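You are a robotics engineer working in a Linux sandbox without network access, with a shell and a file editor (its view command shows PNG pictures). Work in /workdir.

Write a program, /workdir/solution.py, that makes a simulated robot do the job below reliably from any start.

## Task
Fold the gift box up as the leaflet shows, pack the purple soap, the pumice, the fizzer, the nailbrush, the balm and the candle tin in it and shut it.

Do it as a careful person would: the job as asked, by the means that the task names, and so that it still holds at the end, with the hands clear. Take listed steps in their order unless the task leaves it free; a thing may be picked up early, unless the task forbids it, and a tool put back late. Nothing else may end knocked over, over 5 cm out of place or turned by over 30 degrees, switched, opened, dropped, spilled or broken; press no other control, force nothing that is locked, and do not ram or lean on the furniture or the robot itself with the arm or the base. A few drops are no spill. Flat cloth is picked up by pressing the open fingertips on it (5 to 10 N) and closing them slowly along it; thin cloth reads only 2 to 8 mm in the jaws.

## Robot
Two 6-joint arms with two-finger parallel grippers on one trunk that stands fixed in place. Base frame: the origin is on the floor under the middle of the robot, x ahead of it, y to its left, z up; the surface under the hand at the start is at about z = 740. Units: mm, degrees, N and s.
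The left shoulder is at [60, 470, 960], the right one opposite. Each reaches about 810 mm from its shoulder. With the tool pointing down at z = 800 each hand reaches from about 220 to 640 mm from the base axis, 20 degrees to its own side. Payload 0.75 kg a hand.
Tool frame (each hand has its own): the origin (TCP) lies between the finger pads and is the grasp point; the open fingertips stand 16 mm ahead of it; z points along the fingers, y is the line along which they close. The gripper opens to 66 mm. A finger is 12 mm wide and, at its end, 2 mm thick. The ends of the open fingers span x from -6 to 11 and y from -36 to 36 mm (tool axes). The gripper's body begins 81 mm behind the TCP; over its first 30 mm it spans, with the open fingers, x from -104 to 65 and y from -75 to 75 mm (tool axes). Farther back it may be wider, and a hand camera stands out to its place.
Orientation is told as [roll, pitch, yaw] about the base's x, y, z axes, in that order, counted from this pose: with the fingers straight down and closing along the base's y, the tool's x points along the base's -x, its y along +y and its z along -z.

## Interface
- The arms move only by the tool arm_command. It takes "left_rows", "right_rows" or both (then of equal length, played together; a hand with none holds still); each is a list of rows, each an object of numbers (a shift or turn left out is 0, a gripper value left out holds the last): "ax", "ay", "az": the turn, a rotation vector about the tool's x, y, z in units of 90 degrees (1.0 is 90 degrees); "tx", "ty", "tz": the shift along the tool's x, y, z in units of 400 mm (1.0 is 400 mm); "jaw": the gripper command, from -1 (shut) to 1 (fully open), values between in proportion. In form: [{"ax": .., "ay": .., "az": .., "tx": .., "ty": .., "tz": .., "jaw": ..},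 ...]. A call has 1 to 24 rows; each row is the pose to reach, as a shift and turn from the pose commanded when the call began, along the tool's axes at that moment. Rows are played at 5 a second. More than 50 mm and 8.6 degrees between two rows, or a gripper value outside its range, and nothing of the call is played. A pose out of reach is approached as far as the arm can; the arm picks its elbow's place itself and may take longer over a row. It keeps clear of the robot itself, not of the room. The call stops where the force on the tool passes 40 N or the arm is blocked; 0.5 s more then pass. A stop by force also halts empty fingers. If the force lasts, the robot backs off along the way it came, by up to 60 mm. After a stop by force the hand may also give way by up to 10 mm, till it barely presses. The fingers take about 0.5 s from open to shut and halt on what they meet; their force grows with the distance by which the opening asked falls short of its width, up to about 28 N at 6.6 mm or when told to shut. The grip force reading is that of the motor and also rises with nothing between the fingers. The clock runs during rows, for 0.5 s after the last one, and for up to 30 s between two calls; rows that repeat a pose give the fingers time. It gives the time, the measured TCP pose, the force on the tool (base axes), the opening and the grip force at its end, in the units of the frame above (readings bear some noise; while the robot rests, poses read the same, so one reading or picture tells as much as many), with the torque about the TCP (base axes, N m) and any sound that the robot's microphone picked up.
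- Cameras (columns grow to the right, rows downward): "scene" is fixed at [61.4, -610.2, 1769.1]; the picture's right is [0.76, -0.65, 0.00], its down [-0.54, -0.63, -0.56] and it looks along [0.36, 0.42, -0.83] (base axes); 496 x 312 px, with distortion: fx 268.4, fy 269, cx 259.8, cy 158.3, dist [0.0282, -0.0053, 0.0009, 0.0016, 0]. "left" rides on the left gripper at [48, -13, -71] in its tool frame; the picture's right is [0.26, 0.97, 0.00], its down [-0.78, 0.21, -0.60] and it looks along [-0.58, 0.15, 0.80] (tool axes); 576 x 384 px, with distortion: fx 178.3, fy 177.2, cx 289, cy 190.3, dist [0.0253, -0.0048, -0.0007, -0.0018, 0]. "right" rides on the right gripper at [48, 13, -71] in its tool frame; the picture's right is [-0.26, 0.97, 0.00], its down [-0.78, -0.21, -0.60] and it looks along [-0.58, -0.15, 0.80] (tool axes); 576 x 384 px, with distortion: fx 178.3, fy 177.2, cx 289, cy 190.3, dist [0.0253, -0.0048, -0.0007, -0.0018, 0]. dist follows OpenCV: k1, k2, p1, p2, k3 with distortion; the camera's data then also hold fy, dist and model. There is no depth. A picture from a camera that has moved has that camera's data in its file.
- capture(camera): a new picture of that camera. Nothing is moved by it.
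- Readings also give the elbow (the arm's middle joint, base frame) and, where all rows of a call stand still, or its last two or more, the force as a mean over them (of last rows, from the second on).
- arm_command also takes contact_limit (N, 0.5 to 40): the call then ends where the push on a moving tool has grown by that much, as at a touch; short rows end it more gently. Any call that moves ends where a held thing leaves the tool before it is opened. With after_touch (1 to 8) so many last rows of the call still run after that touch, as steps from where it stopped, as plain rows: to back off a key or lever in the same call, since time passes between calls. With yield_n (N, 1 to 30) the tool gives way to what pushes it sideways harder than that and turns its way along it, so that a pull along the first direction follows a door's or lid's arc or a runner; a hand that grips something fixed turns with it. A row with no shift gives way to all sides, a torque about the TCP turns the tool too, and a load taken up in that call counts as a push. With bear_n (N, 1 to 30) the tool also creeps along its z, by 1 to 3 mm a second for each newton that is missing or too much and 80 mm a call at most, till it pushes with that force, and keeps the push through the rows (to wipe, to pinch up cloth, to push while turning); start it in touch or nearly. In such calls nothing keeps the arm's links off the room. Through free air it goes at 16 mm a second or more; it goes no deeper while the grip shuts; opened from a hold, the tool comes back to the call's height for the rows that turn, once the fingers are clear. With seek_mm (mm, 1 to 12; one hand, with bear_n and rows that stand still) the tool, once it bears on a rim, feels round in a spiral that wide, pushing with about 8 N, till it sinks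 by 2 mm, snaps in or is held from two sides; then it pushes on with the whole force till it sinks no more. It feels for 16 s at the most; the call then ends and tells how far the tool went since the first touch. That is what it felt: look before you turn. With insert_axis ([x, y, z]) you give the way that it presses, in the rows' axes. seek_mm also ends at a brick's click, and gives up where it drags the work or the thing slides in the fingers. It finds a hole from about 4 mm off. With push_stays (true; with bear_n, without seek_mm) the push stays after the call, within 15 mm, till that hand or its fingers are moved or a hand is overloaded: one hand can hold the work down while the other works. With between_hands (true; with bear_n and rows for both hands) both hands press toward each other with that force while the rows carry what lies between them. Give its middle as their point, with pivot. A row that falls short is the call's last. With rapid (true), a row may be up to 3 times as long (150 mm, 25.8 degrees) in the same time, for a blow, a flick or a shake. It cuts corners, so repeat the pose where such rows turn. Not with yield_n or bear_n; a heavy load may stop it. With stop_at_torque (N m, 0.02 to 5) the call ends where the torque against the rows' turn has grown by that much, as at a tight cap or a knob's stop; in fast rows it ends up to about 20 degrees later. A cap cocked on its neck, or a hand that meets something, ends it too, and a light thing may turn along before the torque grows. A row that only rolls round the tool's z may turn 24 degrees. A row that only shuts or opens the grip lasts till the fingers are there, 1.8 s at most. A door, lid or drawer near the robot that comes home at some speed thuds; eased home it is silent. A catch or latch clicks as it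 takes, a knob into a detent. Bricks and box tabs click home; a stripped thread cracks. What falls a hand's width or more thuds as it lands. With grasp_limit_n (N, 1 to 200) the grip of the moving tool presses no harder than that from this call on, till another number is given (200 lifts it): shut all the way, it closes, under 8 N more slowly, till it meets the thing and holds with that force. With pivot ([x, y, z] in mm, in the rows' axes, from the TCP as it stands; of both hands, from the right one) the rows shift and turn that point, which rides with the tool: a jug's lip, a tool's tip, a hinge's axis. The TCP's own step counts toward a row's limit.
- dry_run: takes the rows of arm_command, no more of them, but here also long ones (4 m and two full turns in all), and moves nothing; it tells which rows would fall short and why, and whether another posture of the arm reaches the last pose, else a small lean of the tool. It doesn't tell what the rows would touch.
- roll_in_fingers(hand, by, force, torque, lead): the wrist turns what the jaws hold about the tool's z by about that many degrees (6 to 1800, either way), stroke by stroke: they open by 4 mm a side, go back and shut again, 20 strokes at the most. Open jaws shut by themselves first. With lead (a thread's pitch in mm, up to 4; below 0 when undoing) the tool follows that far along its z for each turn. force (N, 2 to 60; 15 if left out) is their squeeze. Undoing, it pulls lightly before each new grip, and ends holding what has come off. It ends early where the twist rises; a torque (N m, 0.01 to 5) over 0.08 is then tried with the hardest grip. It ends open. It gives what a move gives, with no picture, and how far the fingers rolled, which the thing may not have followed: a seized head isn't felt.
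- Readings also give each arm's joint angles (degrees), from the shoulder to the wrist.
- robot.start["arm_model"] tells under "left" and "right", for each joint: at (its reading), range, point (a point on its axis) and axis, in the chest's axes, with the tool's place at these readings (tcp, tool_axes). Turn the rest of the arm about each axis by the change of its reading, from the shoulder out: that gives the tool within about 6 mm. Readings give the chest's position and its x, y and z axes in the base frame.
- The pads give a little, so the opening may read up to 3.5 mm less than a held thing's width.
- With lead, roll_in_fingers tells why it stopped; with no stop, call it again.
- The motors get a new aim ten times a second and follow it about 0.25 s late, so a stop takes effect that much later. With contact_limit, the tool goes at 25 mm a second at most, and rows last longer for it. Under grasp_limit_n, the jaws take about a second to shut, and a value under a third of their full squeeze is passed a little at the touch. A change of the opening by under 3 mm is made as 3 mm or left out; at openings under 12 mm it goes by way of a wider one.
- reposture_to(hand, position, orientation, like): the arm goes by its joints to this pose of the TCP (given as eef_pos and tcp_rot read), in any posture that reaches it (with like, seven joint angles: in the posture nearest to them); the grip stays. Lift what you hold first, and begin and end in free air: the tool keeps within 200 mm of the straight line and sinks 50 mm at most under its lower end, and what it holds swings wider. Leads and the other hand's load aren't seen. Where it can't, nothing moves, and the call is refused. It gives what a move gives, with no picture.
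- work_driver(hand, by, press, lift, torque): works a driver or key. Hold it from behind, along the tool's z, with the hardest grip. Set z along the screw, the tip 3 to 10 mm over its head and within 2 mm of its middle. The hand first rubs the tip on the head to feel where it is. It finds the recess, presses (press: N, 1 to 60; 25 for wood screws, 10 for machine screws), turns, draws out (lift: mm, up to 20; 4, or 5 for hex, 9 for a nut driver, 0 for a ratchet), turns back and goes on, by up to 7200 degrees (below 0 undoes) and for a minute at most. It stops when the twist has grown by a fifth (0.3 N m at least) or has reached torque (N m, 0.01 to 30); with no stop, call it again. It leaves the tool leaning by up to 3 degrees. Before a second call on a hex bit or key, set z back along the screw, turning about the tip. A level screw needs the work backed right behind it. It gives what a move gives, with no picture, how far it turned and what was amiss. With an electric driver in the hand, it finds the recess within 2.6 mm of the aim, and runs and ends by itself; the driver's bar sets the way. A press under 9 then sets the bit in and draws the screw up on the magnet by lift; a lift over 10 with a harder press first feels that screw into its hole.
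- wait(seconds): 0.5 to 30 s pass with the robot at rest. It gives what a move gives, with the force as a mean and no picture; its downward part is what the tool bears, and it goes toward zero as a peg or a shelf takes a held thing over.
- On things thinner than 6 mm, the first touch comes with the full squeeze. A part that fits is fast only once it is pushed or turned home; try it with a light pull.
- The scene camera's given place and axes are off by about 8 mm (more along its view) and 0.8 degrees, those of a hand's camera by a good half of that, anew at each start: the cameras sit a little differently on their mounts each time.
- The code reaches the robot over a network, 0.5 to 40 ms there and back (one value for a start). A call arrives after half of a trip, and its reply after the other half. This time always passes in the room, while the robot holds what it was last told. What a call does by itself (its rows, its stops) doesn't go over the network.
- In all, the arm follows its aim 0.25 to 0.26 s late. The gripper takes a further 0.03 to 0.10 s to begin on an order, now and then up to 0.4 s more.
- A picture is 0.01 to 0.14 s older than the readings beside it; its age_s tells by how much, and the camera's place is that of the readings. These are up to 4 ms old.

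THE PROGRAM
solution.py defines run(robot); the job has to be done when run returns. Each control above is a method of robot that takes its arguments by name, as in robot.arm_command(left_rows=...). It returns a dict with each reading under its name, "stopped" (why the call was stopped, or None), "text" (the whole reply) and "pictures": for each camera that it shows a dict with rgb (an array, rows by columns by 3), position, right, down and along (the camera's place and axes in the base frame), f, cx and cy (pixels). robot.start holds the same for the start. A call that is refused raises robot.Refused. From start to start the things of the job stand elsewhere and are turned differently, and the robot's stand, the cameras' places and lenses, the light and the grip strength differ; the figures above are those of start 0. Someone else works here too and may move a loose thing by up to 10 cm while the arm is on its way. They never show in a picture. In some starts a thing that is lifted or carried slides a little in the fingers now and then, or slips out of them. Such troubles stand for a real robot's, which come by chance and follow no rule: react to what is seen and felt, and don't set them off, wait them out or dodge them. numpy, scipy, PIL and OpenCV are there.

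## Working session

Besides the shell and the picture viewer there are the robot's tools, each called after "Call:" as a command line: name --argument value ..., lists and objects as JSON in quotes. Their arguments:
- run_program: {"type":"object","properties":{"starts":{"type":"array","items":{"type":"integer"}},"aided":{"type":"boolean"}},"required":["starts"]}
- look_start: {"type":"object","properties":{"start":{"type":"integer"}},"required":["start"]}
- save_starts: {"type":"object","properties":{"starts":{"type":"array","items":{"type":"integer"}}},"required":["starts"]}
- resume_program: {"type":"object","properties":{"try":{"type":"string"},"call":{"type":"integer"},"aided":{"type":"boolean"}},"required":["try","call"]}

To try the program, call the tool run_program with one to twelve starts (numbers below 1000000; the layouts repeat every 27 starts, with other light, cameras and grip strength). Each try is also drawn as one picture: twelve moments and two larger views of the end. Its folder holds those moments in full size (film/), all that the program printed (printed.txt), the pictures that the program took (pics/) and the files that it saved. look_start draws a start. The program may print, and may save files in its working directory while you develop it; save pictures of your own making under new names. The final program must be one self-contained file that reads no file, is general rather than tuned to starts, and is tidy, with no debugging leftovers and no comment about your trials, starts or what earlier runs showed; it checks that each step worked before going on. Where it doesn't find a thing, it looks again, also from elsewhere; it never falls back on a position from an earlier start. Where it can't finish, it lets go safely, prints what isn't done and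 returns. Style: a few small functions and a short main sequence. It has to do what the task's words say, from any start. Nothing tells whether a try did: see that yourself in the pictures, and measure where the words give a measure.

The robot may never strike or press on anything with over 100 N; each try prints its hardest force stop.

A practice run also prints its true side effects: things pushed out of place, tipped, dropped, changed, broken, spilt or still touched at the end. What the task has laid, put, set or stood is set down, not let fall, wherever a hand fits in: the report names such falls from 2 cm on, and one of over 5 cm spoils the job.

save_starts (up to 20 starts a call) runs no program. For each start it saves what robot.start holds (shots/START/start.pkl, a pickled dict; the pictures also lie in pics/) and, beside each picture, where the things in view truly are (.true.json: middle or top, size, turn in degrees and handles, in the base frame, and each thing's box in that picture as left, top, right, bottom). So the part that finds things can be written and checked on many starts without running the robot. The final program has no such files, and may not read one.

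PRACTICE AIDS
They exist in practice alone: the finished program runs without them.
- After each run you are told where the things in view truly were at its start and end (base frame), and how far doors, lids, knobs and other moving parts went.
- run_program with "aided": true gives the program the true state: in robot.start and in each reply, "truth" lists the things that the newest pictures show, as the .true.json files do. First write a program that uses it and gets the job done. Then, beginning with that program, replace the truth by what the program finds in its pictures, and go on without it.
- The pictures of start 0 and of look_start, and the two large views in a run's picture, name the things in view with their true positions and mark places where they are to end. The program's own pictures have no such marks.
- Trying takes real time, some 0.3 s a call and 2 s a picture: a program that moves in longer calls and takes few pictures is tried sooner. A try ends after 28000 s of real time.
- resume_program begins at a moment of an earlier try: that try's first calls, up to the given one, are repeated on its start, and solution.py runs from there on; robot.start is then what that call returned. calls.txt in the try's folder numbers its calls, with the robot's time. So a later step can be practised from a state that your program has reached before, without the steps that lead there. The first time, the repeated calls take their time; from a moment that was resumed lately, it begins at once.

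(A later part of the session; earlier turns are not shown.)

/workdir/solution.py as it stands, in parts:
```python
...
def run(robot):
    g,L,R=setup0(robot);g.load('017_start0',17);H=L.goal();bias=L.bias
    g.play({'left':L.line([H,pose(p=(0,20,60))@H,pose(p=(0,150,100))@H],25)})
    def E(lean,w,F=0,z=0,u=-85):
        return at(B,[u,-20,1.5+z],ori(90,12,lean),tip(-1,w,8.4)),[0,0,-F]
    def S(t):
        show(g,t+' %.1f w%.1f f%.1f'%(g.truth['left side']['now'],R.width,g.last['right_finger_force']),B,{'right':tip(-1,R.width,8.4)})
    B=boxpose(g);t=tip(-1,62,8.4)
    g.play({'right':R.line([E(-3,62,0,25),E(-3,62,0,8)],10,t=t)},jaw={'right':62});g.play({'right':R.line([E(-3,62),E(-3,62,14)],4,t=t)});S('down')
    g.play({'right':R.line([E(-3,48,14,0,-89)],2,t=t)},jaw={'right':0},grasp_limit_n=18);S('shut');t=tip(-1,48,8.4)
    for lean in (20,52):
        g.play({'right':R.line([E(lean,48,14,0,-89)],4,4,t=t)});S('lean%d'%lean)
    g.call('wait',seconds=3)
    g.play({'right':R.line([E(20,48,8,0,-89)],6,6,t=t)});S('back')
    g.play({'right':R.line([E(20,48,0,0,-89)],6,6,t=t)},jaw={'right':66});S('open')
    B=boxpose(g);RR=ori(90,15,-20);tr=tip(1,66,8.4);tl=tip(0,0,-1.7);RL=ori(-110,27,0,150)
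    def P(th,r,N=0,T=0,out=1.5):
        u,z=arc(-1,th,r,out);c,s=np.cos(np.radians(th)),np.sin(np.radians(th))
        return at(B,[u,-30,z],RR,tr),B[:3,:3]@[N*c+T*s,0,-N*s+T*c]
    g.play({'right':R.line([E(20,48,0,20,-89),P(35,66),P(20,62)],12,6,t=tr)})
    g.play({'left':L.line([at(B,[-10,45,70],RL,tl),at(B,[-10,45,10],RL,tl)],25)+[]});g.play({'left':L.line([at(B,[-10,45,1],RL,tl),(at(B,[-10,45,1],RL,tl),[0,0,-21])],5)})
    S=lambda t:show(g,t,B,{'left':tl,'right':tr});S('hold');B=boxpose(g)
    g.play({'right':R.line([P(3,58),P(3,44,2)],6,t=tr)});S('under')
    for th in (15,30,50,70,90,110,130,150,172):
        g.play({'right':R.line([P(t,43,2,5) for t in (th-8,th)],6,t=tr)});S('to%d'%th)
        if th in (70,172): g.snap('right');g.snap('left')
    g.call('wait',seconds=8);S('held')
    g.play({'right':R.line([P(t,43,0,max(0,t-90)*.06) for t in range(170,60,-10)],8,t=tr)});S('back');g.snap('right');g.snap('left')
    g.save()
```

Call:
resume_program --try "017_start0" --call 17 --aided true

```text
start 0: the program crashed; ended at 42 s after 5 calls; force stops 0; side effects: gift box is still touched; gift box left side is still touched; picture: runs/022_start0/film.png
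truly, at the start (base frame, mm): gift box middle [390.0, 13.0, 741.0], turned 12.0 degrees; purple soap middle [550.0, 255.0, 750.0], turned 81.0 degrees; gift box inside top [389.0, 14.0, 743.0], turned 12.0 degrees; pumice middle [572.0, 496.0, 750.0], turned 145.0 degrees; fizzer middle [681.0, -171.0, 749.0], turned 29.0 degrees; nailbrush middle [674.0, -369.0, 751.0], turned 100.0 degrees; balm middle [423.0, 543.0, 749.0], turned 128.0 degrees; candle tin middle [529.0, -372.0, 749.0], turned -107.0 degrees; gift box left back ear middle [256.0, 104.0, 741.0], turned to 0.0 degrees (shut 90.0, open 0.0); gift box back wall middle [365.0, 127.0, 741.0], turned to -0.0 degrees (shut 90.0, open 0.0); gift box left lid wing middle [242.0, 219.0, 741.0], turned to 0.0 degrees (shut 90.0, open 0.0); gift box left side middle [280.0, -11.0, 741.0], turned to 0.0 degrees (shut 90.0, open 0.0); gift box lid middle [342.0, 237.0, 741.0], turned to 0.0 degrees (shut 90.0, open 0.0); gift box right back ear middle [475.0, 150.0, 741.0], turned to 0.0 degrees (shut 90.0, open 0.0); gift box right lid wing middle [441.0, 261.0, 741.0], turned to 0.0 degrees (shut 90.0, open 0.0); gift box lid flap middle [320.0, 342.0, 741.0], turned to 0.0 degrees (shut 90.0, open 0.0)
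truly, at the end (base frame, mm): gift box middle [427.0, -27.0, 741.0], turned 3.0 degrees; purple soap middle [560.0, 255.0, 750.0], turned 93.0 degrees; gift box inside top [427.0, -25.0, 743.0], turned 3.0 degrees; pumice middle [572.0, 496.0, 750.0], turned 145.0 degrees; fizzer middle [681.0, -171.0, 749.0], turned 29.0 degrees; nailbrush middle [674.0, -369.0, 751.0], turned 100.0 degrees; balm middle [423.0, 543.0, 749.0], turned 128.0 degrees; candle tin middle [529.0, -372.0, 749.0], turned -107.0 degrees; gift box left side middle [317.0, -33.0, 751.0], turned to 23.0 degrees (shut 90.0, open 0.0); gift box left front ear middle [323.0, -150.0, 752.0], turned to 0.1 degrees (shut 90.0, open 0.0); gift box lid middle [414.0, 202.0, 742.0], turned to -0.1 degrees (shut 90.0, open 0.0); gift box left back ear middle [311.0, 84.0, 751.0], turned to 0.1 degrees (shut 90.0, open 0.0); gift box back wall middle [420.0, 90.0, 741.0], turned to 0.1 degrees (shut 90.0, open 0.0); gift box front wall middle [433.0, -144.0, 742.0], turned to 0.0 degrees (shut 90.0, open 0.0); gift box right lid wing middle [516.0, 211.0, 742.0], turned to 0.3 degrees (shut 90.0, open 0.0); gift box left lid wing middle [312.0, 200.0, 742.0], turned to 0.3 degrees (shut 90.0, open 0.0)
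truly, parts that move: gift box left back ear turns from 90 (shut) to 0 (open) degrees: 0 at the start, 0 to 0.1 on the way, 0.1 at the end; gift box back wall turns from 90 (shut) to 0 (open) degrees: -0 at the start, -0 to 0.1 on the way, 0.1 at the end; gift box left lid wing turns from 90 (shut) to 0 (open) degrees: 0 at the start, 0 to 0.4 on the way, 0.3 at the end; gift box left side turns from 90 (shut) to 0 (open) degrees: 0 at the start, 0 to 23 on the way, 23 at the end; gift box lid turns from 90 (shut) to 0 (open) degrees: 0 at the start, -0.1 to 0 on the way, -0.1 at the end; gift box right back ear turns from 90 (shut) to 0 (open) degrees: 0 at the start, 0 to 0.2 on the way, 0.2 at the end; gift box right lid wing turns from 90 (shut) to 0 (open) degrees: 0 at the start, 0 to 0.3 on the way, 0.3 at the end; gift box lid flap turns from 90 (shut) to 0 (open) degrees: 0 at the start, 0 to 0 on the way, 0 at the end
20 down 0.1 w61.5 f0.0 [429.0, -27.0] 3.0   | r [-85.2 -23.3   0.5] F[-0. -1. 17.] L[  2.   3. -15.]
21 shut 0.4 w51.3 f16.3 [427.0, -27.0] 3.0   | r [-86.4 -23.2   0.2] F[ -5. -12.  22.] L[  2.   3. -16.]
22 lean20 23.0 w48.3 f16.6 [427.0, -27.0] 3.0  ls=23 | r [-88.9 -22.3   0.2] F[-6. -7. 20.] L[  2.   3. -15.]
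Traceback (most recent call last):
  File "solution.py", line 14, in run
    g.play({'right':R.line([E(lean,48,14,0,-89)],4,4,t=t)});S('lean%d'%lean)
                    ~~~~~~^^^^^^^^^^^^^^^^^^^^^^^^^^^^^^^
  File "/workdir/mot.py", line 38, in line
    b1=yielding(s.side,s.solve(B),F,t)
                       ~~~~~~~^^^
  File "/workdir/mot.py", line 31, in solve
    if (q<LO+2).any() or (q>HI-2).any() or q[2]<22: raise ValueError('joint limit %s %s %s'%(s.side,T[:3,3],q))
                                                    ^^^^^^^^^^^^^^^^^^^^^^^^^^^^^^^^^^^^^^^^^^^^^^^^^^^^^^^^^^^
ValueError: joint limit right [339.5 -46.8 771.5] [ 43.3  71.9  38.   37.1 103.6 -46.4]
```

```bash
cd /workdir; sed -i 's/for lean in (20,52)/for lean in (20,45)/' solution.py
```

```text
(no output)
```

Call:
resume_program --try "017_start0" --call 17 --aided true

```text
start 0: the program ran to its end; ended at 84 s after 30 calls; force stops 1, the hardest at 42 N; side effects: gift box is still touched; picture: runs/023_start0/film.png
truly, at the start (base frame, mm): gift box middle [390.0, 13.0, 741.0], turned 12.0 degrees; purple soap middle [550.0, 255.0, 750.0], turned 81.0 degrees; gift box inside top [389.0, 14.0, 743.0], turned 12.0 degrees; pumice middle [572.0, 496.0, 750.0], turned 145.0 degrees; fizzer middle [681.0, -171.0, 749.0], turned 29.0 degrees; nailbrush middle [674.0, -369.0, 751.0], turned 100.0 degrees; balm middle [423.0, 543.0, 749.0], turned 128.0 degrees; candle tin middle [529.0, -372.0, 749.0], turned -107.0 degrees; gift box left back ear middle [256.0, 104.0, 741.0], turned to 0.0 degrees (shut 90.0, open 0.0); gift box back wall middle [365.0, 127.0, 741.0], turned to -0.0 degrees (shut 90.0, open 0.0); gift box left lid wing middle [242.0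, 219.0, 741.0], turned to 0.0 degrees (shut 90.0, open 0.0); gift box left side middle [280.0, -11.0, 741.0], turned to 0.0 degrees (shut 90.0, open 0.0); gift box lid middle [342.0, 237.0, 741.0], turned to 0.0 degrees (shut 90.0, open 0.0); gift box right back ear middle [475.0, 150.0, 741.0], turned to 0.0 degrees (shut 90.0, open 0.0); gift box right lid wing middle [441.0, 261.0, 741.0], turned to 0.0 degrees (shut 90.0, open 0.0); gift box lid flap middle [320.0, 342.0, 741.0], turned to 0.0 degrees (shut 90.0, open 0.0)
truly, at the end (base frame, mm): gift box middle [435.0, -21.0, 741.0], turned 4.0 degrees; purple soap middle [564.0, 256.0, 750.0], turned 93.0 degrees; gift box inside top [435.0, -19.0, 743.0], turned 4.0 degrees; pumice middle [572.0, 496.0, 750.0], turned 145.0 degrees; fizzer middle [681.0, -171.0, 749.0], turned 29.0 degrees; nailbrush middle [674.0, -369.0, 751.0], turned 100.0 degrees; candle tin middle [529.0, -372.0, 749.0], turned -107.0 degrees; gift box left side middle [350.0, -27.0, 767.0], turned to 93.1 degrees (shut 90.0, open 0.0); gift box back wall middle [427.0, 96.0, 741.0], turned to 0.0 degrees (shut 90.0, open 0.0); gift box left front ear middle [339.0, -139.0, 768.0], turned to -39.6 degrees (shut 90.0, open 0.0); gift box left back ear middle [325.0, 82.0, 768.0], turned to -39.6 degrees (shut 90.0, open 0.0); gift box right side middle [547.0, -13.0, 742.0], turned to 0.1 degrees (shut 90.0, open 0.0); gift box right back ear middle [539.0, 103.0, 742.0], turned to 0.4 degrees (shut 90.0, open 0.0); gift box front wall middle [443.0, -138.0, 742.0], turned to 0.1 degrees (shut 90.0, open 0.0); gift box wall top middle [445.0, -167.0, 742.0], turned to 0.3 degrees (shut 90.0, open 0.0); gift box lid middle [420.0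, 208.0, 741.0], turned to -0.0 degrees (shut 90.0, open 0.0)
truly, parts that move: gift box left back ear turns from 90 (shut) to 0 (open) degrees: 0 at the start, -76.3 to 0.1 on the way, -39.6 at the end; gift box back wall turns from 90 (shut) to 0 (open) degrees: -0 at the start, -0 to 0.2 on the way, 0 at the end; gift box left lid wing turns from 90 (shut) to 0 (open) degrees: 0 at the start, 0 to 0.4 on the way, 0.4 at the end; gift box left side turns from 90 (shut) to 0 (open) degrees: 0 at the start, 0 to 159.8 on the way, 93.1 at the end; gift box lid turns from 90 (shut) to 0 (open) degrees: 0 at the start, -0.1 to 0 on the way, -0 at the end; gift box right back ear turns from 90 (shut) to 0 (open) degrees: 0 at the start, 0 to 0.4 on the way, 0.4 at the end; gift box right lid wing turns from 90 (shut) to 0 (open) degrees: 0 at the start, 0 to 0.3 on the way, 0.3 at the end; gift box lid flap turns from 90 (shut) to 0 (open) degrees: 0 at the start, 0 to 0 on the way, 0 at the end
 [-77.7 -19.9   3.9] F[-2.  0. -0.] L[  5.   9. -22.]
29 hold [431.0, -23.0] 3.0  ls=18 | l [-9.5 43.7  0.1] F[-4.  2. 29.] L[ -3.   5. -17.] | r [-140.5  -28.    26.2] F[0. 1. 2.] L[ 41.  62. -64.]
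30 under [431.0, -23.0] 3.0  ls=18 | l [-9.4 43.7  0.1] F[-3.  2. 29.] L[ -3.   5. -17.] | r [-134.6  -28.4    3.8] F[-9. -8.  3.] L[ 46.  61. -66.]
31 to15 [431.0, -23.0] 3.0  ls=37 | l [-9.3 43.8 -0. ] F[-3.  2. 30.] L[ -3.   5. -17.] | r [-125.9  -24.9   14.2] F[-6. -3. -3.] L[ 42.  54. -53.]
32 to30 [431.0, -23.0] 3.0  ls=50 | l [-9.3 43.7 -0. ] F[-3.  2. 31.] L[ -3.   5. -17.] | r [-118.4  -25.    22.4] F[-6. -2. -5.] L[ 38.  46. -44.]
33 to50 [431.0, -23.0] 3.0  ls=69 | l [-9.3 43.7  0.1] F[-3.  4. 31.] L[ -3.   5. -17.] | r [-105.2  -26.    30.9] F[-4.  0. -6.] L[ 31.  35. -32.]
34 to70 [432.0, -23.0] 3.0  ls=83 | l [-10.3  43.8  -0. ] F[-2.  2. 31.] L[ -3.   5. -17.] | r [-94.7 -28.5  36.5] F[-10.  -5.  -0.] L[ 30.  32. -28.]
37 to90 [432.0, -23.0] 3.0  ls=105 | l [-10.3  43.8  -0. ] F[-2.  2. 31.] L[ -3.   5. -17.] | r [-80.1 -28.3  35.5] F[-9. -5.  2.] L[ 24.  25. -21.]
38 to110 [432.0, -23.0] 3.0  ls=124 | l [-10.2  43.8  -0. ] F[-3.  1. 32.] L[ -3.   5. -17.] | r [-68.  -28.4  30.3] F[-8. -6.  3.] L[ 22.  22. -19.]
39 to130 [432.0, -23.0] 3.0  ls=140 lbe=-9 lfe=-9 | l [-10.1  43.9  -0. ] F[-2.  1. 31.] L[ -3.   5. -17.] | r [-59.6 -28.3  23.1] F[-10.  -8.  10.] L[ 23.  23. -22.]
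40 to150 [432.0, -22.0] 3.0  ls=150 lbe=-38 lfe=-38 | l [-9.7 42.9 -0.1] F[-1.  1. 30.] L[ -4.   5. -16.] | r [-55.1 -28.9  17.3] F[-13. -14.  22.] L[ 31.  33. -36.]
STOP stopped in row 4 (right hand): the force on the tool passed its limit at 42 N (the readings are from after the stop); the commanded pose is now the measured one ["right joints allow a turn about the tool's z of: [220.0, -120.0]", 'stops so far: 1, the hardest at 42 N', 'stopped in row 4 (right hand): the force on the tool passed its limit at 42 N (the readings are from after the stop); the commanded pose is now the measured one']
41 to172 [433.0, -21.0] 3.0  ls=160 lbe=-76 lfe=-76 | l [-9.8 42.5  0.8] F[1. 0. 2.] L[ -3.   4. -17.] | r [-51.9 -29.   11.8] F[-2. -3.  8.] L[ 38.  43. -51.]
44 held [434.0, -21.0] 3.0  ls=158 lbe=-72 lfe=-72 | l [-10.5  42.6   0.8] F[ 1. -0.  1.] L[ -3.   4. -17.] | r [-53.1 -28.9  12.8] F[-1. -2.  6.] L[ 39.  44. -53.]
45 back [435.0, -21.0] 4.0  ls=93 lfe=-40 lbe=-40 | l [-10.4  43.    1.2] F[1. 0. 2.] L[ -3.   4. -17.] | r [-98.3 -25.   62. ] F[ 5.  8. -2.] L[ 46.  58. -66.]
```

```bash
cd /workdir; ls; cat kin.py; cat mot.py
```

```text
__pycache__
cal1.py
cal2.py
dev0.py
ex.py
flatfit.py
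geo.py
id1.py
kin.py
lib_dev.py
mot.py
pics
runs
shape1.py
shape2.py
shots
solution.py
start0
stiff.py
stiff2.py
t1.py
t2.py
v
vw.py
import numpy as np, cv2
from scipy.spatial.transform import Rotation as Rot
R0=np.diag([-1.,1,-1])
def rpy(r): return Rot.from_euler('xyz',r,degrees=True).as_matrix()@R0
def torpy(R): return Rot.from_matrix(R@R0).as_euler('xyz',degrees=True)
def rx(a): c,s=np.cos(np.radians(a)),np.sin(np.radians(a)); return np.array([[1,0,0],[0,c,-s],[0,s,c]])
def ry(a): c,s=np.cos(np.radians(a)),np.sin(np.radians(a)); return np.array([[c,0,s],[0,1,0],[-s,0,c]])
def rz(a): c,s=np.cos(np.radians(a)),np.sin(np.radians(a)); return np.array([[c,-s,0],[s,c,0],[0,0,1]])
def pose(R=np.eye(3),p=(0,0,0)):
    T=np.eye(4);T[:3,:3]=R;T[:3,3]=p;return T
def inv(T): return pose(T[:3,:3].T,-T[:3,:3].T@T[:3,3])
def tf(T,P): return np.asarray(P,float)@T[:3,:3].T+T[:3,3]
def twist(x): return pose(Rot.from_rotvec(x[3:6],degrees=True).as_matrix(),x[:3])
def untwist(T): return np.r_[T[:3,3],Rot.from_matrix(T[:3,:3]).as_rotvec(degrees=True)]
SG={'left':-1,'right':1}
UP=np.array([59.55,0,300.]);FORE=300.;HAND=199.75
LO=np.array([-175,-104,2,-175,-105,-175.]);HI=np.array([175,70,178,175,126,175.])
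def shoulder(side): return np.array([60,-470.*SG[side],960])
def chain(side,q):
    s=SG[side];p=shoulder(side)
    R1=rz(s*q[0]);R2=R1@ry(q[1]);e=p+R2@UP
    R3=R2@ry(q[2]);w=e+R3[:,2]*FORE
    R4=R3@rz(s*q[3]);R5=R4@ry(q[4]);R6=R5@rz(s*q[5])
    pts=np.array([p,p,e,w,w,w]);axs=np.array([[0,0,s],R1[:,1],R1[:,1],s*R3[:,2],R4[:,1],s*R5[:,2]])
    return pose(R6,w+R6[:,2]*HAND),pts,axs
def fk(side,q): return chain(side,q)[0]
def ik(side,T,flip=False):
    s=SG[side];w=T[:3,3]-T[:3,2]*HAND-shoulder(side)
    a=np.degrees(np.arctan2(w[1],w[0]));r=np.hypot(w[0],w[1]);d=np.hypot(r,w[2])
    L=np.hypot(UP[0],UP[2]);b=np.degrees(np.arctan2(UP[0],UP[2]))
    if d>=L+FORE: return None
    up=np.degrees(np.arctan2(r,w[2])-np.arccos((L*L+d*d-FORE**2)/(2*L*d)))
    bend=180-np.degrees(np.arccos((L*L+FORE**2-d*d)/(2*L*FORE)))
    q1=up-b;q2=bend+b
    M=(rz(a)@ry(q1+q2)).T@T[:3,:3]
    k=-1 if flip else 1
    q4=k*np.degrees(np.arccos(np.clip(M[2,2],-1,1)))
    q3=np.degrees(np.arctan2(k*M[1,2],k*M[0,2]));q5=np.degrees(np.arctan2(k*M[2,1],-k*M[2,0]))
    return np.array([s*a,q1,q2,s*q3,q4,s*q5])
def joints(r,side): return np.delete(r[side+'_joint angles'],2)
def toolpose(r,side): return pose(rpy(r[side+'_tcp_rot']),r[side+'_eef_pos'])
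def campose(p): return pose(np.array([p['right'],p['down'],p['along']]).T,p['position'])
def project(pic,Pc):
    z=np.maximum(Pc[...,2],1e-3);x=Pc[...,0]/z;y=Pc[...,1]/z;k1,k2,p1,p2,_=pic['dist']
    r2=np.minimum(x*x+y*y,5);g=1+k1*r2+k2*r2*r2
    return np.stack([pic['cx']+pic['f']*(x*g+2*p1*x*y+p2*(r2+2*x*x)),pic['cy']+pic['fy']*(y*g+p1*(r2+2*y*y)+2*p2*x*y)],-1)
def rays(pic,px):
    K=np.array([[pic['f'],0,pic['cx']],[0,pic['fy'],pic['cy']],[0,0,1]])
    n=cv2.undistortPointsIter(np.asarray(px,float).reshape(-1,1,2),K,np.array(pic['dist'],float),None,None,(3,20,1e-6)).reshape(-1,2)
    return np.c_[n,np.ones(len(n))]
def topview(pic,C,B,box,z=3,k=3):
    u=np.arange(box[0],box[1],1/k);v=np.arange(box[3],box[2],-1/k)
    U,V=np.meshgrid(u,v);P=np.stack([U,V,np.full_like(U,z)],-1)
    px=project(pic,tf(inv(C)@B,P)).astype(np.float32)
    return cv2.remap(pic['rgb'],px[...,0],px[...,1],cv2.INTER_CUBIC)
import pickle,os
from kin import *
def gravity(side,q):
    T,pts,axs=chain(side,q)
    coms=[(1,0.8,(pts[1]+2*pts[2])/3),(2,0.75,(pts[2]+pts[3])/2),(5,1.0,pts[3]+T[:3,2]*95-T[:3,0]*15)]
    g=np.zeros(6)
    for k,m,c in coms:
        d=c-pts[:k+1]; g[:k+1]+=m*9.81e-3*(axs[:k+1,1]*d[:,0]-axs[:k+1,0]*d[:,1])
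    return g
SAG=np.array([0,.14,.11,.3,.3,0]);PLAY0=np.array([.1,.05,.2,.18,.22,.12]);PLAY1=np.array([0,.09,.06,0,0,0])
STIFF=np.array([1.1,4.2,4.3,1.,3.5,.6])
TIP=16.;ZERO=np.zeros(3)
def between(A,B,f):
    d=untwist(inv(A)@B)
    return pose(A[:3,:3]@Rot.from_rotvec(d[3:]*f,degrees=True).as_matrix(),A[:3,3]+(B[:3,3]-A[:3,3])*f)
def yielding(side,q,F,t=(0,0,16)):
    T,p,a=chain(side,q);return np.cross(a,(tf(T,t)-p)/1e3)@F/STIFF
class Arm:
    def __init__(s,side,r):
        s.side=side;s.off=np.zeros(6);s.flex=np.zeros(6);s.read(r);s.cmd=toolpose(r,side);s.aim=s.q.copy();s.way=np.zeros(6);s.jaw=66.;s.bias=np.zeros(6)
    def read(s,r):
        q=joints(r,s.side);s.q=q+np.clip(ik(s.side,toolpose(r,s.side),q[4]<0)-q,-.2,.2) if abs(q[4])>10 and q[2]>20 else q
        s.force=np.array(r[s.side+'_ft_force']);s.width=r[s.side+'_width']
    def true(s,q): return fk(s.side,q+s.off+s.flex*gravity(s.side,q))
    def now(s): return s.true(s.q)
    def goal(s): return s.true(s.aim)
    def solve(s,T):
        q=ik(s.side,T)
        if q is None: raise ValueError('out of reach %s %s'%(s.side,T[:3,3]))
        q=q-s.off-s.flex*gravity(s.side,q)
        if (q<LO+2).any() or (q>HI-2).any() or q[2]<22: raise ValueError('joint limit %s %s %s'%(s.side,T[:3,3],q))
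        return q
    def line(s,Ts,step=10,turn=4,t=(0,0,16)):
        """Ts: poses or (pose, force) pairs; gives rows of aim and bias"""
        A=s.goal();b0=s.bias;out=[]
        for B in Ts:
            B,F=B if isinstance(B,tuple) else (B,ZERO)
            b1=yielding(s.side,s.solve(B),F,t)
            d=untwist(inv(A)@B);n=int(np.ceil(max(np.linalg.norm(d[:3])/step,np.linalg.norm(d[3:])/turn,abs(b1-b0).max()/1.2,1e-3)))
            out+=[np.r_[s.solve(between(A,B,k/n)),b0+(b1-b0)*k/n] for k in range(1,n+1)];A=B;b0=b1
        return out
    def swing(s,T,step=35):
        q=s.solve(T);n=1
        while True:
            qs=[s.aim+(q-s.aim)*k/n for k in range(n+1)];Ts=[fk(s.side,x) for x in qs]
            d=np.array([untwist(inv(a)@b) for a,b in zip(Ts,Ts[1:])])
            f=max(np.linalg.norm(d[:,:3],axis=1).max()/step,np.linalg.norm(d[:,3:],axis=1).max()/7)
            if f<=1: return [np.r_[x,np.zeros(6)] for x in qs[1:]]
            n=max(n+1,int(n*f))
    def command(s):
        g=gravity(s.side,s.aim);return fk(s.side,s.aim+s.bias-SAG*g+s.way*(PLAY0+PLAY1*abs(g)))
    def commands(s,rows):
        out=[]
        for r in rows:
            d=r[:6]-s.aim;d=np.where(abs(d)>.01,d,r[6:]-s.bias);way=np.where(abs(d)>.01,np.sign(d),s.way);flip=(abs(way-s.way)[1:3]>.5).any();s.way=way
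            if flip: out.append(s.command())
            s.aim=r[:6];s.bias=r[6:];out.append(s.command())
        return out
    def load(s,t=(0,0,16)):
        """force that the tip exerts, from how far the joints give"""
        T,p,a=chain(s.side,s.q);J=np.cross(a,(tf(T,t)-p)/1e3)/STIFF[:,None]
        return np.linalg.lstsq(J,s.aim+s.bias-s.q,rcond=None)[0]
class Rig:
    def __init__(s,robot):
        s.robot=robot;s.arm={k:Arm(k,robot.start) for k in ('left','right')};s.calls=0;s.states={};s.trace=[];s.log=[];s.last=robot.start
        s.truth={t['name'].replace('gift box ',''):t for t in robot.start.get('truth',[])}
    def call(s,name,**kw):
        r=getattr(s.robot,name)(**kw);s.calls+=1
        if 'clock' in r:
            s.last=r
            for a in s.arm.values(): a.read(r);s.trace.append((s.calls,a.side,a.cmd,a.aim,a.q,a.force,r[a.side+'_torque']))
            snd=[l for l in r['text'].split('\n') if 'sound' in l.lower() or 'heard' in l.lower()]
            if snd: print('   ',snd)
        s.states[s.calls]={k:dict(a.__dict__) for k,a in s.arm.items()}
        if r.get('truth'): s.truth={t['name'].replace('gift box ',''):t for t in r['truth']}
        return r
    def jump(s,side,T):
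        a=s.arm[side];q=a.solve(T);T=fk(side,q);a.cmd=T;a.aim=q;a.bias=np.zeros(6)
        s.call('reposture_to',hand=side,position=T[:3,3].tolist(),orientation=torpy(T[:3,:3]).tolist())
    def play(s,paths,jaw={},**kw):
        cmds={k:s.arm[k].commands(v) or [s.arm[k].cmd] for k,v in paths.items()};n=max(map(len,cmds.values()))
        for k in jaw: s.arm[k].jaw=jaw[k]
        for i in range(0,n,24):
            rows={}
            for k,c in cmds.items():
                a=s.arm[k];part=[c[min(j,len(c)-1)] for j in range(i,min(i+24,n))]
                rows[k+'_rows']=[dict(zip(('tx','ty','tz','ax','ay','az'),(untwist(inv(a.cmd)@t)/[400,400,400,90,90,90]).tolist()),jaw=a.jaw/33-1) for t in part]
                a.cmd=part[-1]
            r=s.call('arm_command',**rows,**kw)
            if r['stopped'] or 'short' in r['text']: print('STOP',r['stopped'],[l for l in r['text'].split('\n') if not l.startswith(('left_','right_','chest','clock'))]); return r
        return r
    def snap(s,cam,tag=''):
        r=s.call('capture',camera=cam);pic=r['pictures'][cam]
        s.log.append(dict(cam=cam,pic=pic,tag=tag,call=s.calls,read={k:v for k,v in s.last.items() if k not in('pictures','truth')},truth=r.get('truth'),true={k:a.now() for k,a in s.arm.items()}))
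        return pic
    def load(s,run,call):
        st=pickle.load(open('/workdir/runs/%s/states.pkl'%run,'rb'));s.states={k:v for k,v in st.items() if k<=call};s.calls=call
        for k,a in s.arm.items(): a.__dict__.update(st[call][k])
    def save(s): pickle.dump(s.states,open('states.pkl','wb')); pickle.dump(s.log,open('log.pkl','wb'));pickle.dump(s.trace,open('trace.pkl','wb'))
```

```bash
cd /workdir; cat ex.py; cat solution.py; cat geo.py; cat vw.py; cat lib_dev.py
```

```text
from mot import *
np.set_printoptions(precision=1,suppress=True,linewidth=170)
def setup0(robot):
    g=Rig(robot);L,R=g.arm['left'],g.arm['right']
    L.off=np.array([.2,.2,-.6,-.6,-.1,-2]);L.flex=np.array([0,0,.2,-.3,-.2,0]);R.off=np.array([-1.5,-.1,-.9,4.2,-.4,-1.8]);R.flex=np.array([0,0,.5,-.3,.1,0])
    return g,L,R
def tip(sg=0,w=66,x=3.4): return np.array([x,sg*(w/2+.5),16])
def at(B,p,R,t): return B@pose(R,np.array(p,float)-R@t)
def ori(az,tilt,lean=0,roll=0): return rz(az)@rx(lean)@ry(-tilt)@R0@rz(roll)
def show(g,tag,B=None,tips={}):
    t=g.truth;b=t.get('gift box',{})
    s='%d %s %s %s %s '%(g.calls,tag,b.get('centre')[:2],b.get('yaw'),b.get('tilt') or '')+' '.join('%s=%.0f'%(''.join(w[0] for w in k.split()),v['now']) for k,v in t.items() if abs(v.get('now',0))>.6)
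    B=boxpose(g)
    for k,p in tips.items(): a=g.arm[k];s+=' | %s %s F%s'%(k[0],tf(inv(B)@a.now(),p),a.force.round(0))+" L%s"%(B[:3,:3].T@a.load(p)).round(0)
    print(s)
def arc(sg,th,r=51.2,out=1.5,hinge=86.5):
    c,s=np.cos(np.radians(th)),np.sin(np.radians(th))
    return sg*(hinge+r*c+out*s),1.5+r*s-out*c

def boxpose(g):
    b=g.truth['gift box'];return pose(rz(b['yaw']),b['centre'][:2]+[740])
def about(sg,hinge,th,r,out=1.5):
    return arc(sg,th,r,out,hinge)
import sys; sys.path.insert(0,'/workdir')
from ex import *
def run(robot):
    g,L,R=setup0(robot);g.load('017_start0',17);H=L.goal();bias=L.bias
    g.play({'left':L.line([H,pose(p=(0,20,60))@H,pose(p=(0,150,100))@H],25)})
    def E(lean,w,F=0,z=0,u=-85):
        return at(B,[u,-20,1.5+z],ori(90,12,lean),tip(-1,w,8.4)),[0,0,-F]
    def S(t):
        show(g,t+' %.1f w%.1f f%.1f'%(g.truth['left side']['now'],R.width,g.last['right_finger_force']),B,{'right':tip(-1,R.width,8.4)})
    B=boxpose(g);t=tip(-1,62,8.4)
    g.play({'right':R.line([E(-3,62,0,25),E(-3,62,0,8)],10,t=t)},jaw={'right':62});g.play({'right':R.line([E(-3,62),E(-3,62,14)],4,t=t)});S('down')
    g.play({'right':R.line([E(-3,48,14,0,-89)],2,t=t)},jaw={'right':0},grasp_limit_n=18);S('shut');t=tip(-1,48,8.4)
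    for lean in (20,45):
        g.play({'right':R.line([E(lean,48,14,0,-89)],4,4,t=t)});S('lean%d'%lean)
    g.call('wait',seconds=3)
    g.play({'right':R.line([E(20,48,8,0,-89)],6,6,t=t)});S('back')
    g.play({'right':R.line([E(20,48,0,0,-89)],6,6,t=t)},jaw={'right':66});S('open')
    B=boxpose(g);RR=ori(90,15,-20);tr=tip(1,66,8.4);tl=tip(0,0,-1.7);RL=ori(-110,27,0,150)
    def P(th,r,N=0,T=0,out=1.5):
        u,z=arc(-1,th,r,out);c,s=np.cos(np.radians(th)),np.sin(np.radians(th))
        return at(B,[u,-30,z],RR,tr),B[:3,:3]@[N*c+T*s,0,-N*s+T*c]
    g.play({'right':R.line([E(20,48,0,20,-89),P(35,66),P(20,62)],12,6,t=tr)})
    g.play({'left':L.line([at(B,[-10,45,70],RL,tl),at(B,[-10,45,10],RL,tl)],25)+[]});g.play({'left':L.line([at(B,[-10,45,1],RL,tl),(at(B,[-10,45,1],RL,tl),[0,0,-21])],5)})
    S=lambda t:show(g,t,B,{'left':tl,'right':tr});S('hold');B=boxpose(g)
    g.play({'right':R.line([P(3,58),P(3,44,2)],6,t=tr)});S('under')
    for th in (15,30,50,70,90,110,130,150,172):
        g.play({'right':R.line([P(t,43,2,5) for t in (th-8,th)],6,t=tr)});S('to%d'%th)
        if th in (70,172): g.snap('right');g.snap('left')
    g.call('wait',seconds=8);S('held')
    g.play({'right':R.line([P(t,43,0,max(0,t-90)*.06) for t in range(170,60,-10)],8,t=tr)});S('back');g.snap('right');g.snap('left')
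    g.save()
from kin import *
from scipy.spatial import cKDTree
def hexa(a,b,n=5):
    """surface points of the solid between two rectangles (x0,x1,y0,y1,z)"""
    P=[];L=max(2,int(abs(a[4]-b[4])/n)+1)
    for k,f in enumerate(np.linspace(0,1,L)):
        x0,x1,y0,y1,z=np.array(a)*(1-f)+np.array(b)*f
        X,Y=np.meshgrid(np.linspace(x0,x1,max(2,int((x1-x0)/n)+2)),np.linspace(y0,y1,max(2,int((y1-y0)/n)+2)))
        m=np.ones(X.shape,bool)
        if 0<k<L-1: m[1:-1,1:-1]=False
        P.append(np.c_[X[m],Y[m],np.full(m.sum(),z)])
    return np.concatenate(P)
FING=np.concatenate([hexa((-1.7,8.4,0,1.5,16),(-26,27,6,25,-38),3),hexa((-26,27,6,25,-38),(-24,24,8,26,-52)),hexa((-20,20,8,27,-52),(-20,20,9,28,-74))])
BODY=np.concatenate([hexa((-22,22,-75,75,-74),(-22,22,-75,75,-94),7),hexa((-33,33,-75,75,-94),(-33,33,-75,75,-99),7),hexa((-38,16,-18,18,-99),(-38,16,-18,18,-135),7),hexa((-104,-90,-23,23,-97),(-113,-45,-23,23,-120),7),hexa((-113,-38,-23,23,-120),(-85,-38,-23,23,-140),7),hexa((-32,32,-32,32,-135),(-30,30,-30,30,-225),10)])
def handpts(side,w,part='all'):
    F=np.r_[FING+[0,w/2,0],(FING+[0,w/2,0])*[1,-1,1]];y=13*SG[side]
    Bd=np.r_[BODY,hexa((36,64,y-12,y+12,-66),(22,64,y-12,y+12,-92),7)]
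    return {'all':np.r_[F,Bd],'fingers':F,'body':Bd}[part]
def armpts(side,T,w):
    q=ik(side,T);_,p,_=chain(side,q);ring=np.array([[np.cos(a),np.sin(a)] for a in np.linspace(0,6.28,10)])*28
    d=p[3]-p[2];e=np.cross(d,[0,0,1]);e/=np.linalg.norm(e);f=np.cross(d,e)/300
    return np.r_[tf(T,handpts(side,w)),np.concatenate([p[2]+d*t+ring@[e,f] for t in np.linspace(0,1,25)])]
def gap(TL,wl,TR,wr): return cKDTree(armpts('left',TL,wl)).query(armpts('right',TR,wr))[0].min()
def lowest(side,T,w): return tf(T,handpts(side,w,'body'))[:,2].min()-740
import sys
from lib_dev import *
L=pickle.load(open('runs/%s/log.pkl'%sys.argv[1],'rb'));ix=eval(sys.argv[2]) if len(sys.argv)>2 else range(len(L));ims=[]
for i in ix:
    e=L[i];im=e['pic']['rgb'];im=cv2.rotate(im,cv2.ROTATE_180) if e['cam']!='scene' else cv2.resize(im,(576,384))
    im=(255*(im/255.)**.8).astype(np.uint8);cv2.putText(im,'%d %s c%d %s'%(i%len(L),e['cam'],e['call'],e['tag']),(5,378),0,.5,(255,255,0),1);ims.append(im)
sheet(ims,int(sys.argv[3]) if len(sys.argv)>3 else 3,'v/a.png',float(sys.argv[4]) if len(sys.argv)>4 else 0.85)
import pickle,json,cv2,numpy as np
def start(s): return pickle.load(open(f'/workdir/shots/{s}/start.pkl','rb'))
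def truth(s):
    T={}
    for c in ('scene','left','right'):
        for t in json.load(open(f'/workdir/shots/{s}/pics/000_{c}.true.json'))['things']:
            T.setdefault(t['name'],t)
    return T
def sheet(ims,cols,path,scale=1):
    h,w=ims[0].shape[:2]
    rows=(len(ims)+cols-1)//cols
    out=np.zeros((rows*h,cols*w,3),np.uint8)
    for i,im in enumerate(ims): out[i//cols*h:i//cols*h+im.shape[0],i%cols*w:i%cols*w+im.shape[1]]=im[:h,:w]
    if scale!=1: out=cv2.resize(out,None,fx=scale,fy=scale,interpolation=cv2.INTER_CUBIC)
    cv2.imwrite(path,out[...,::-1])
```

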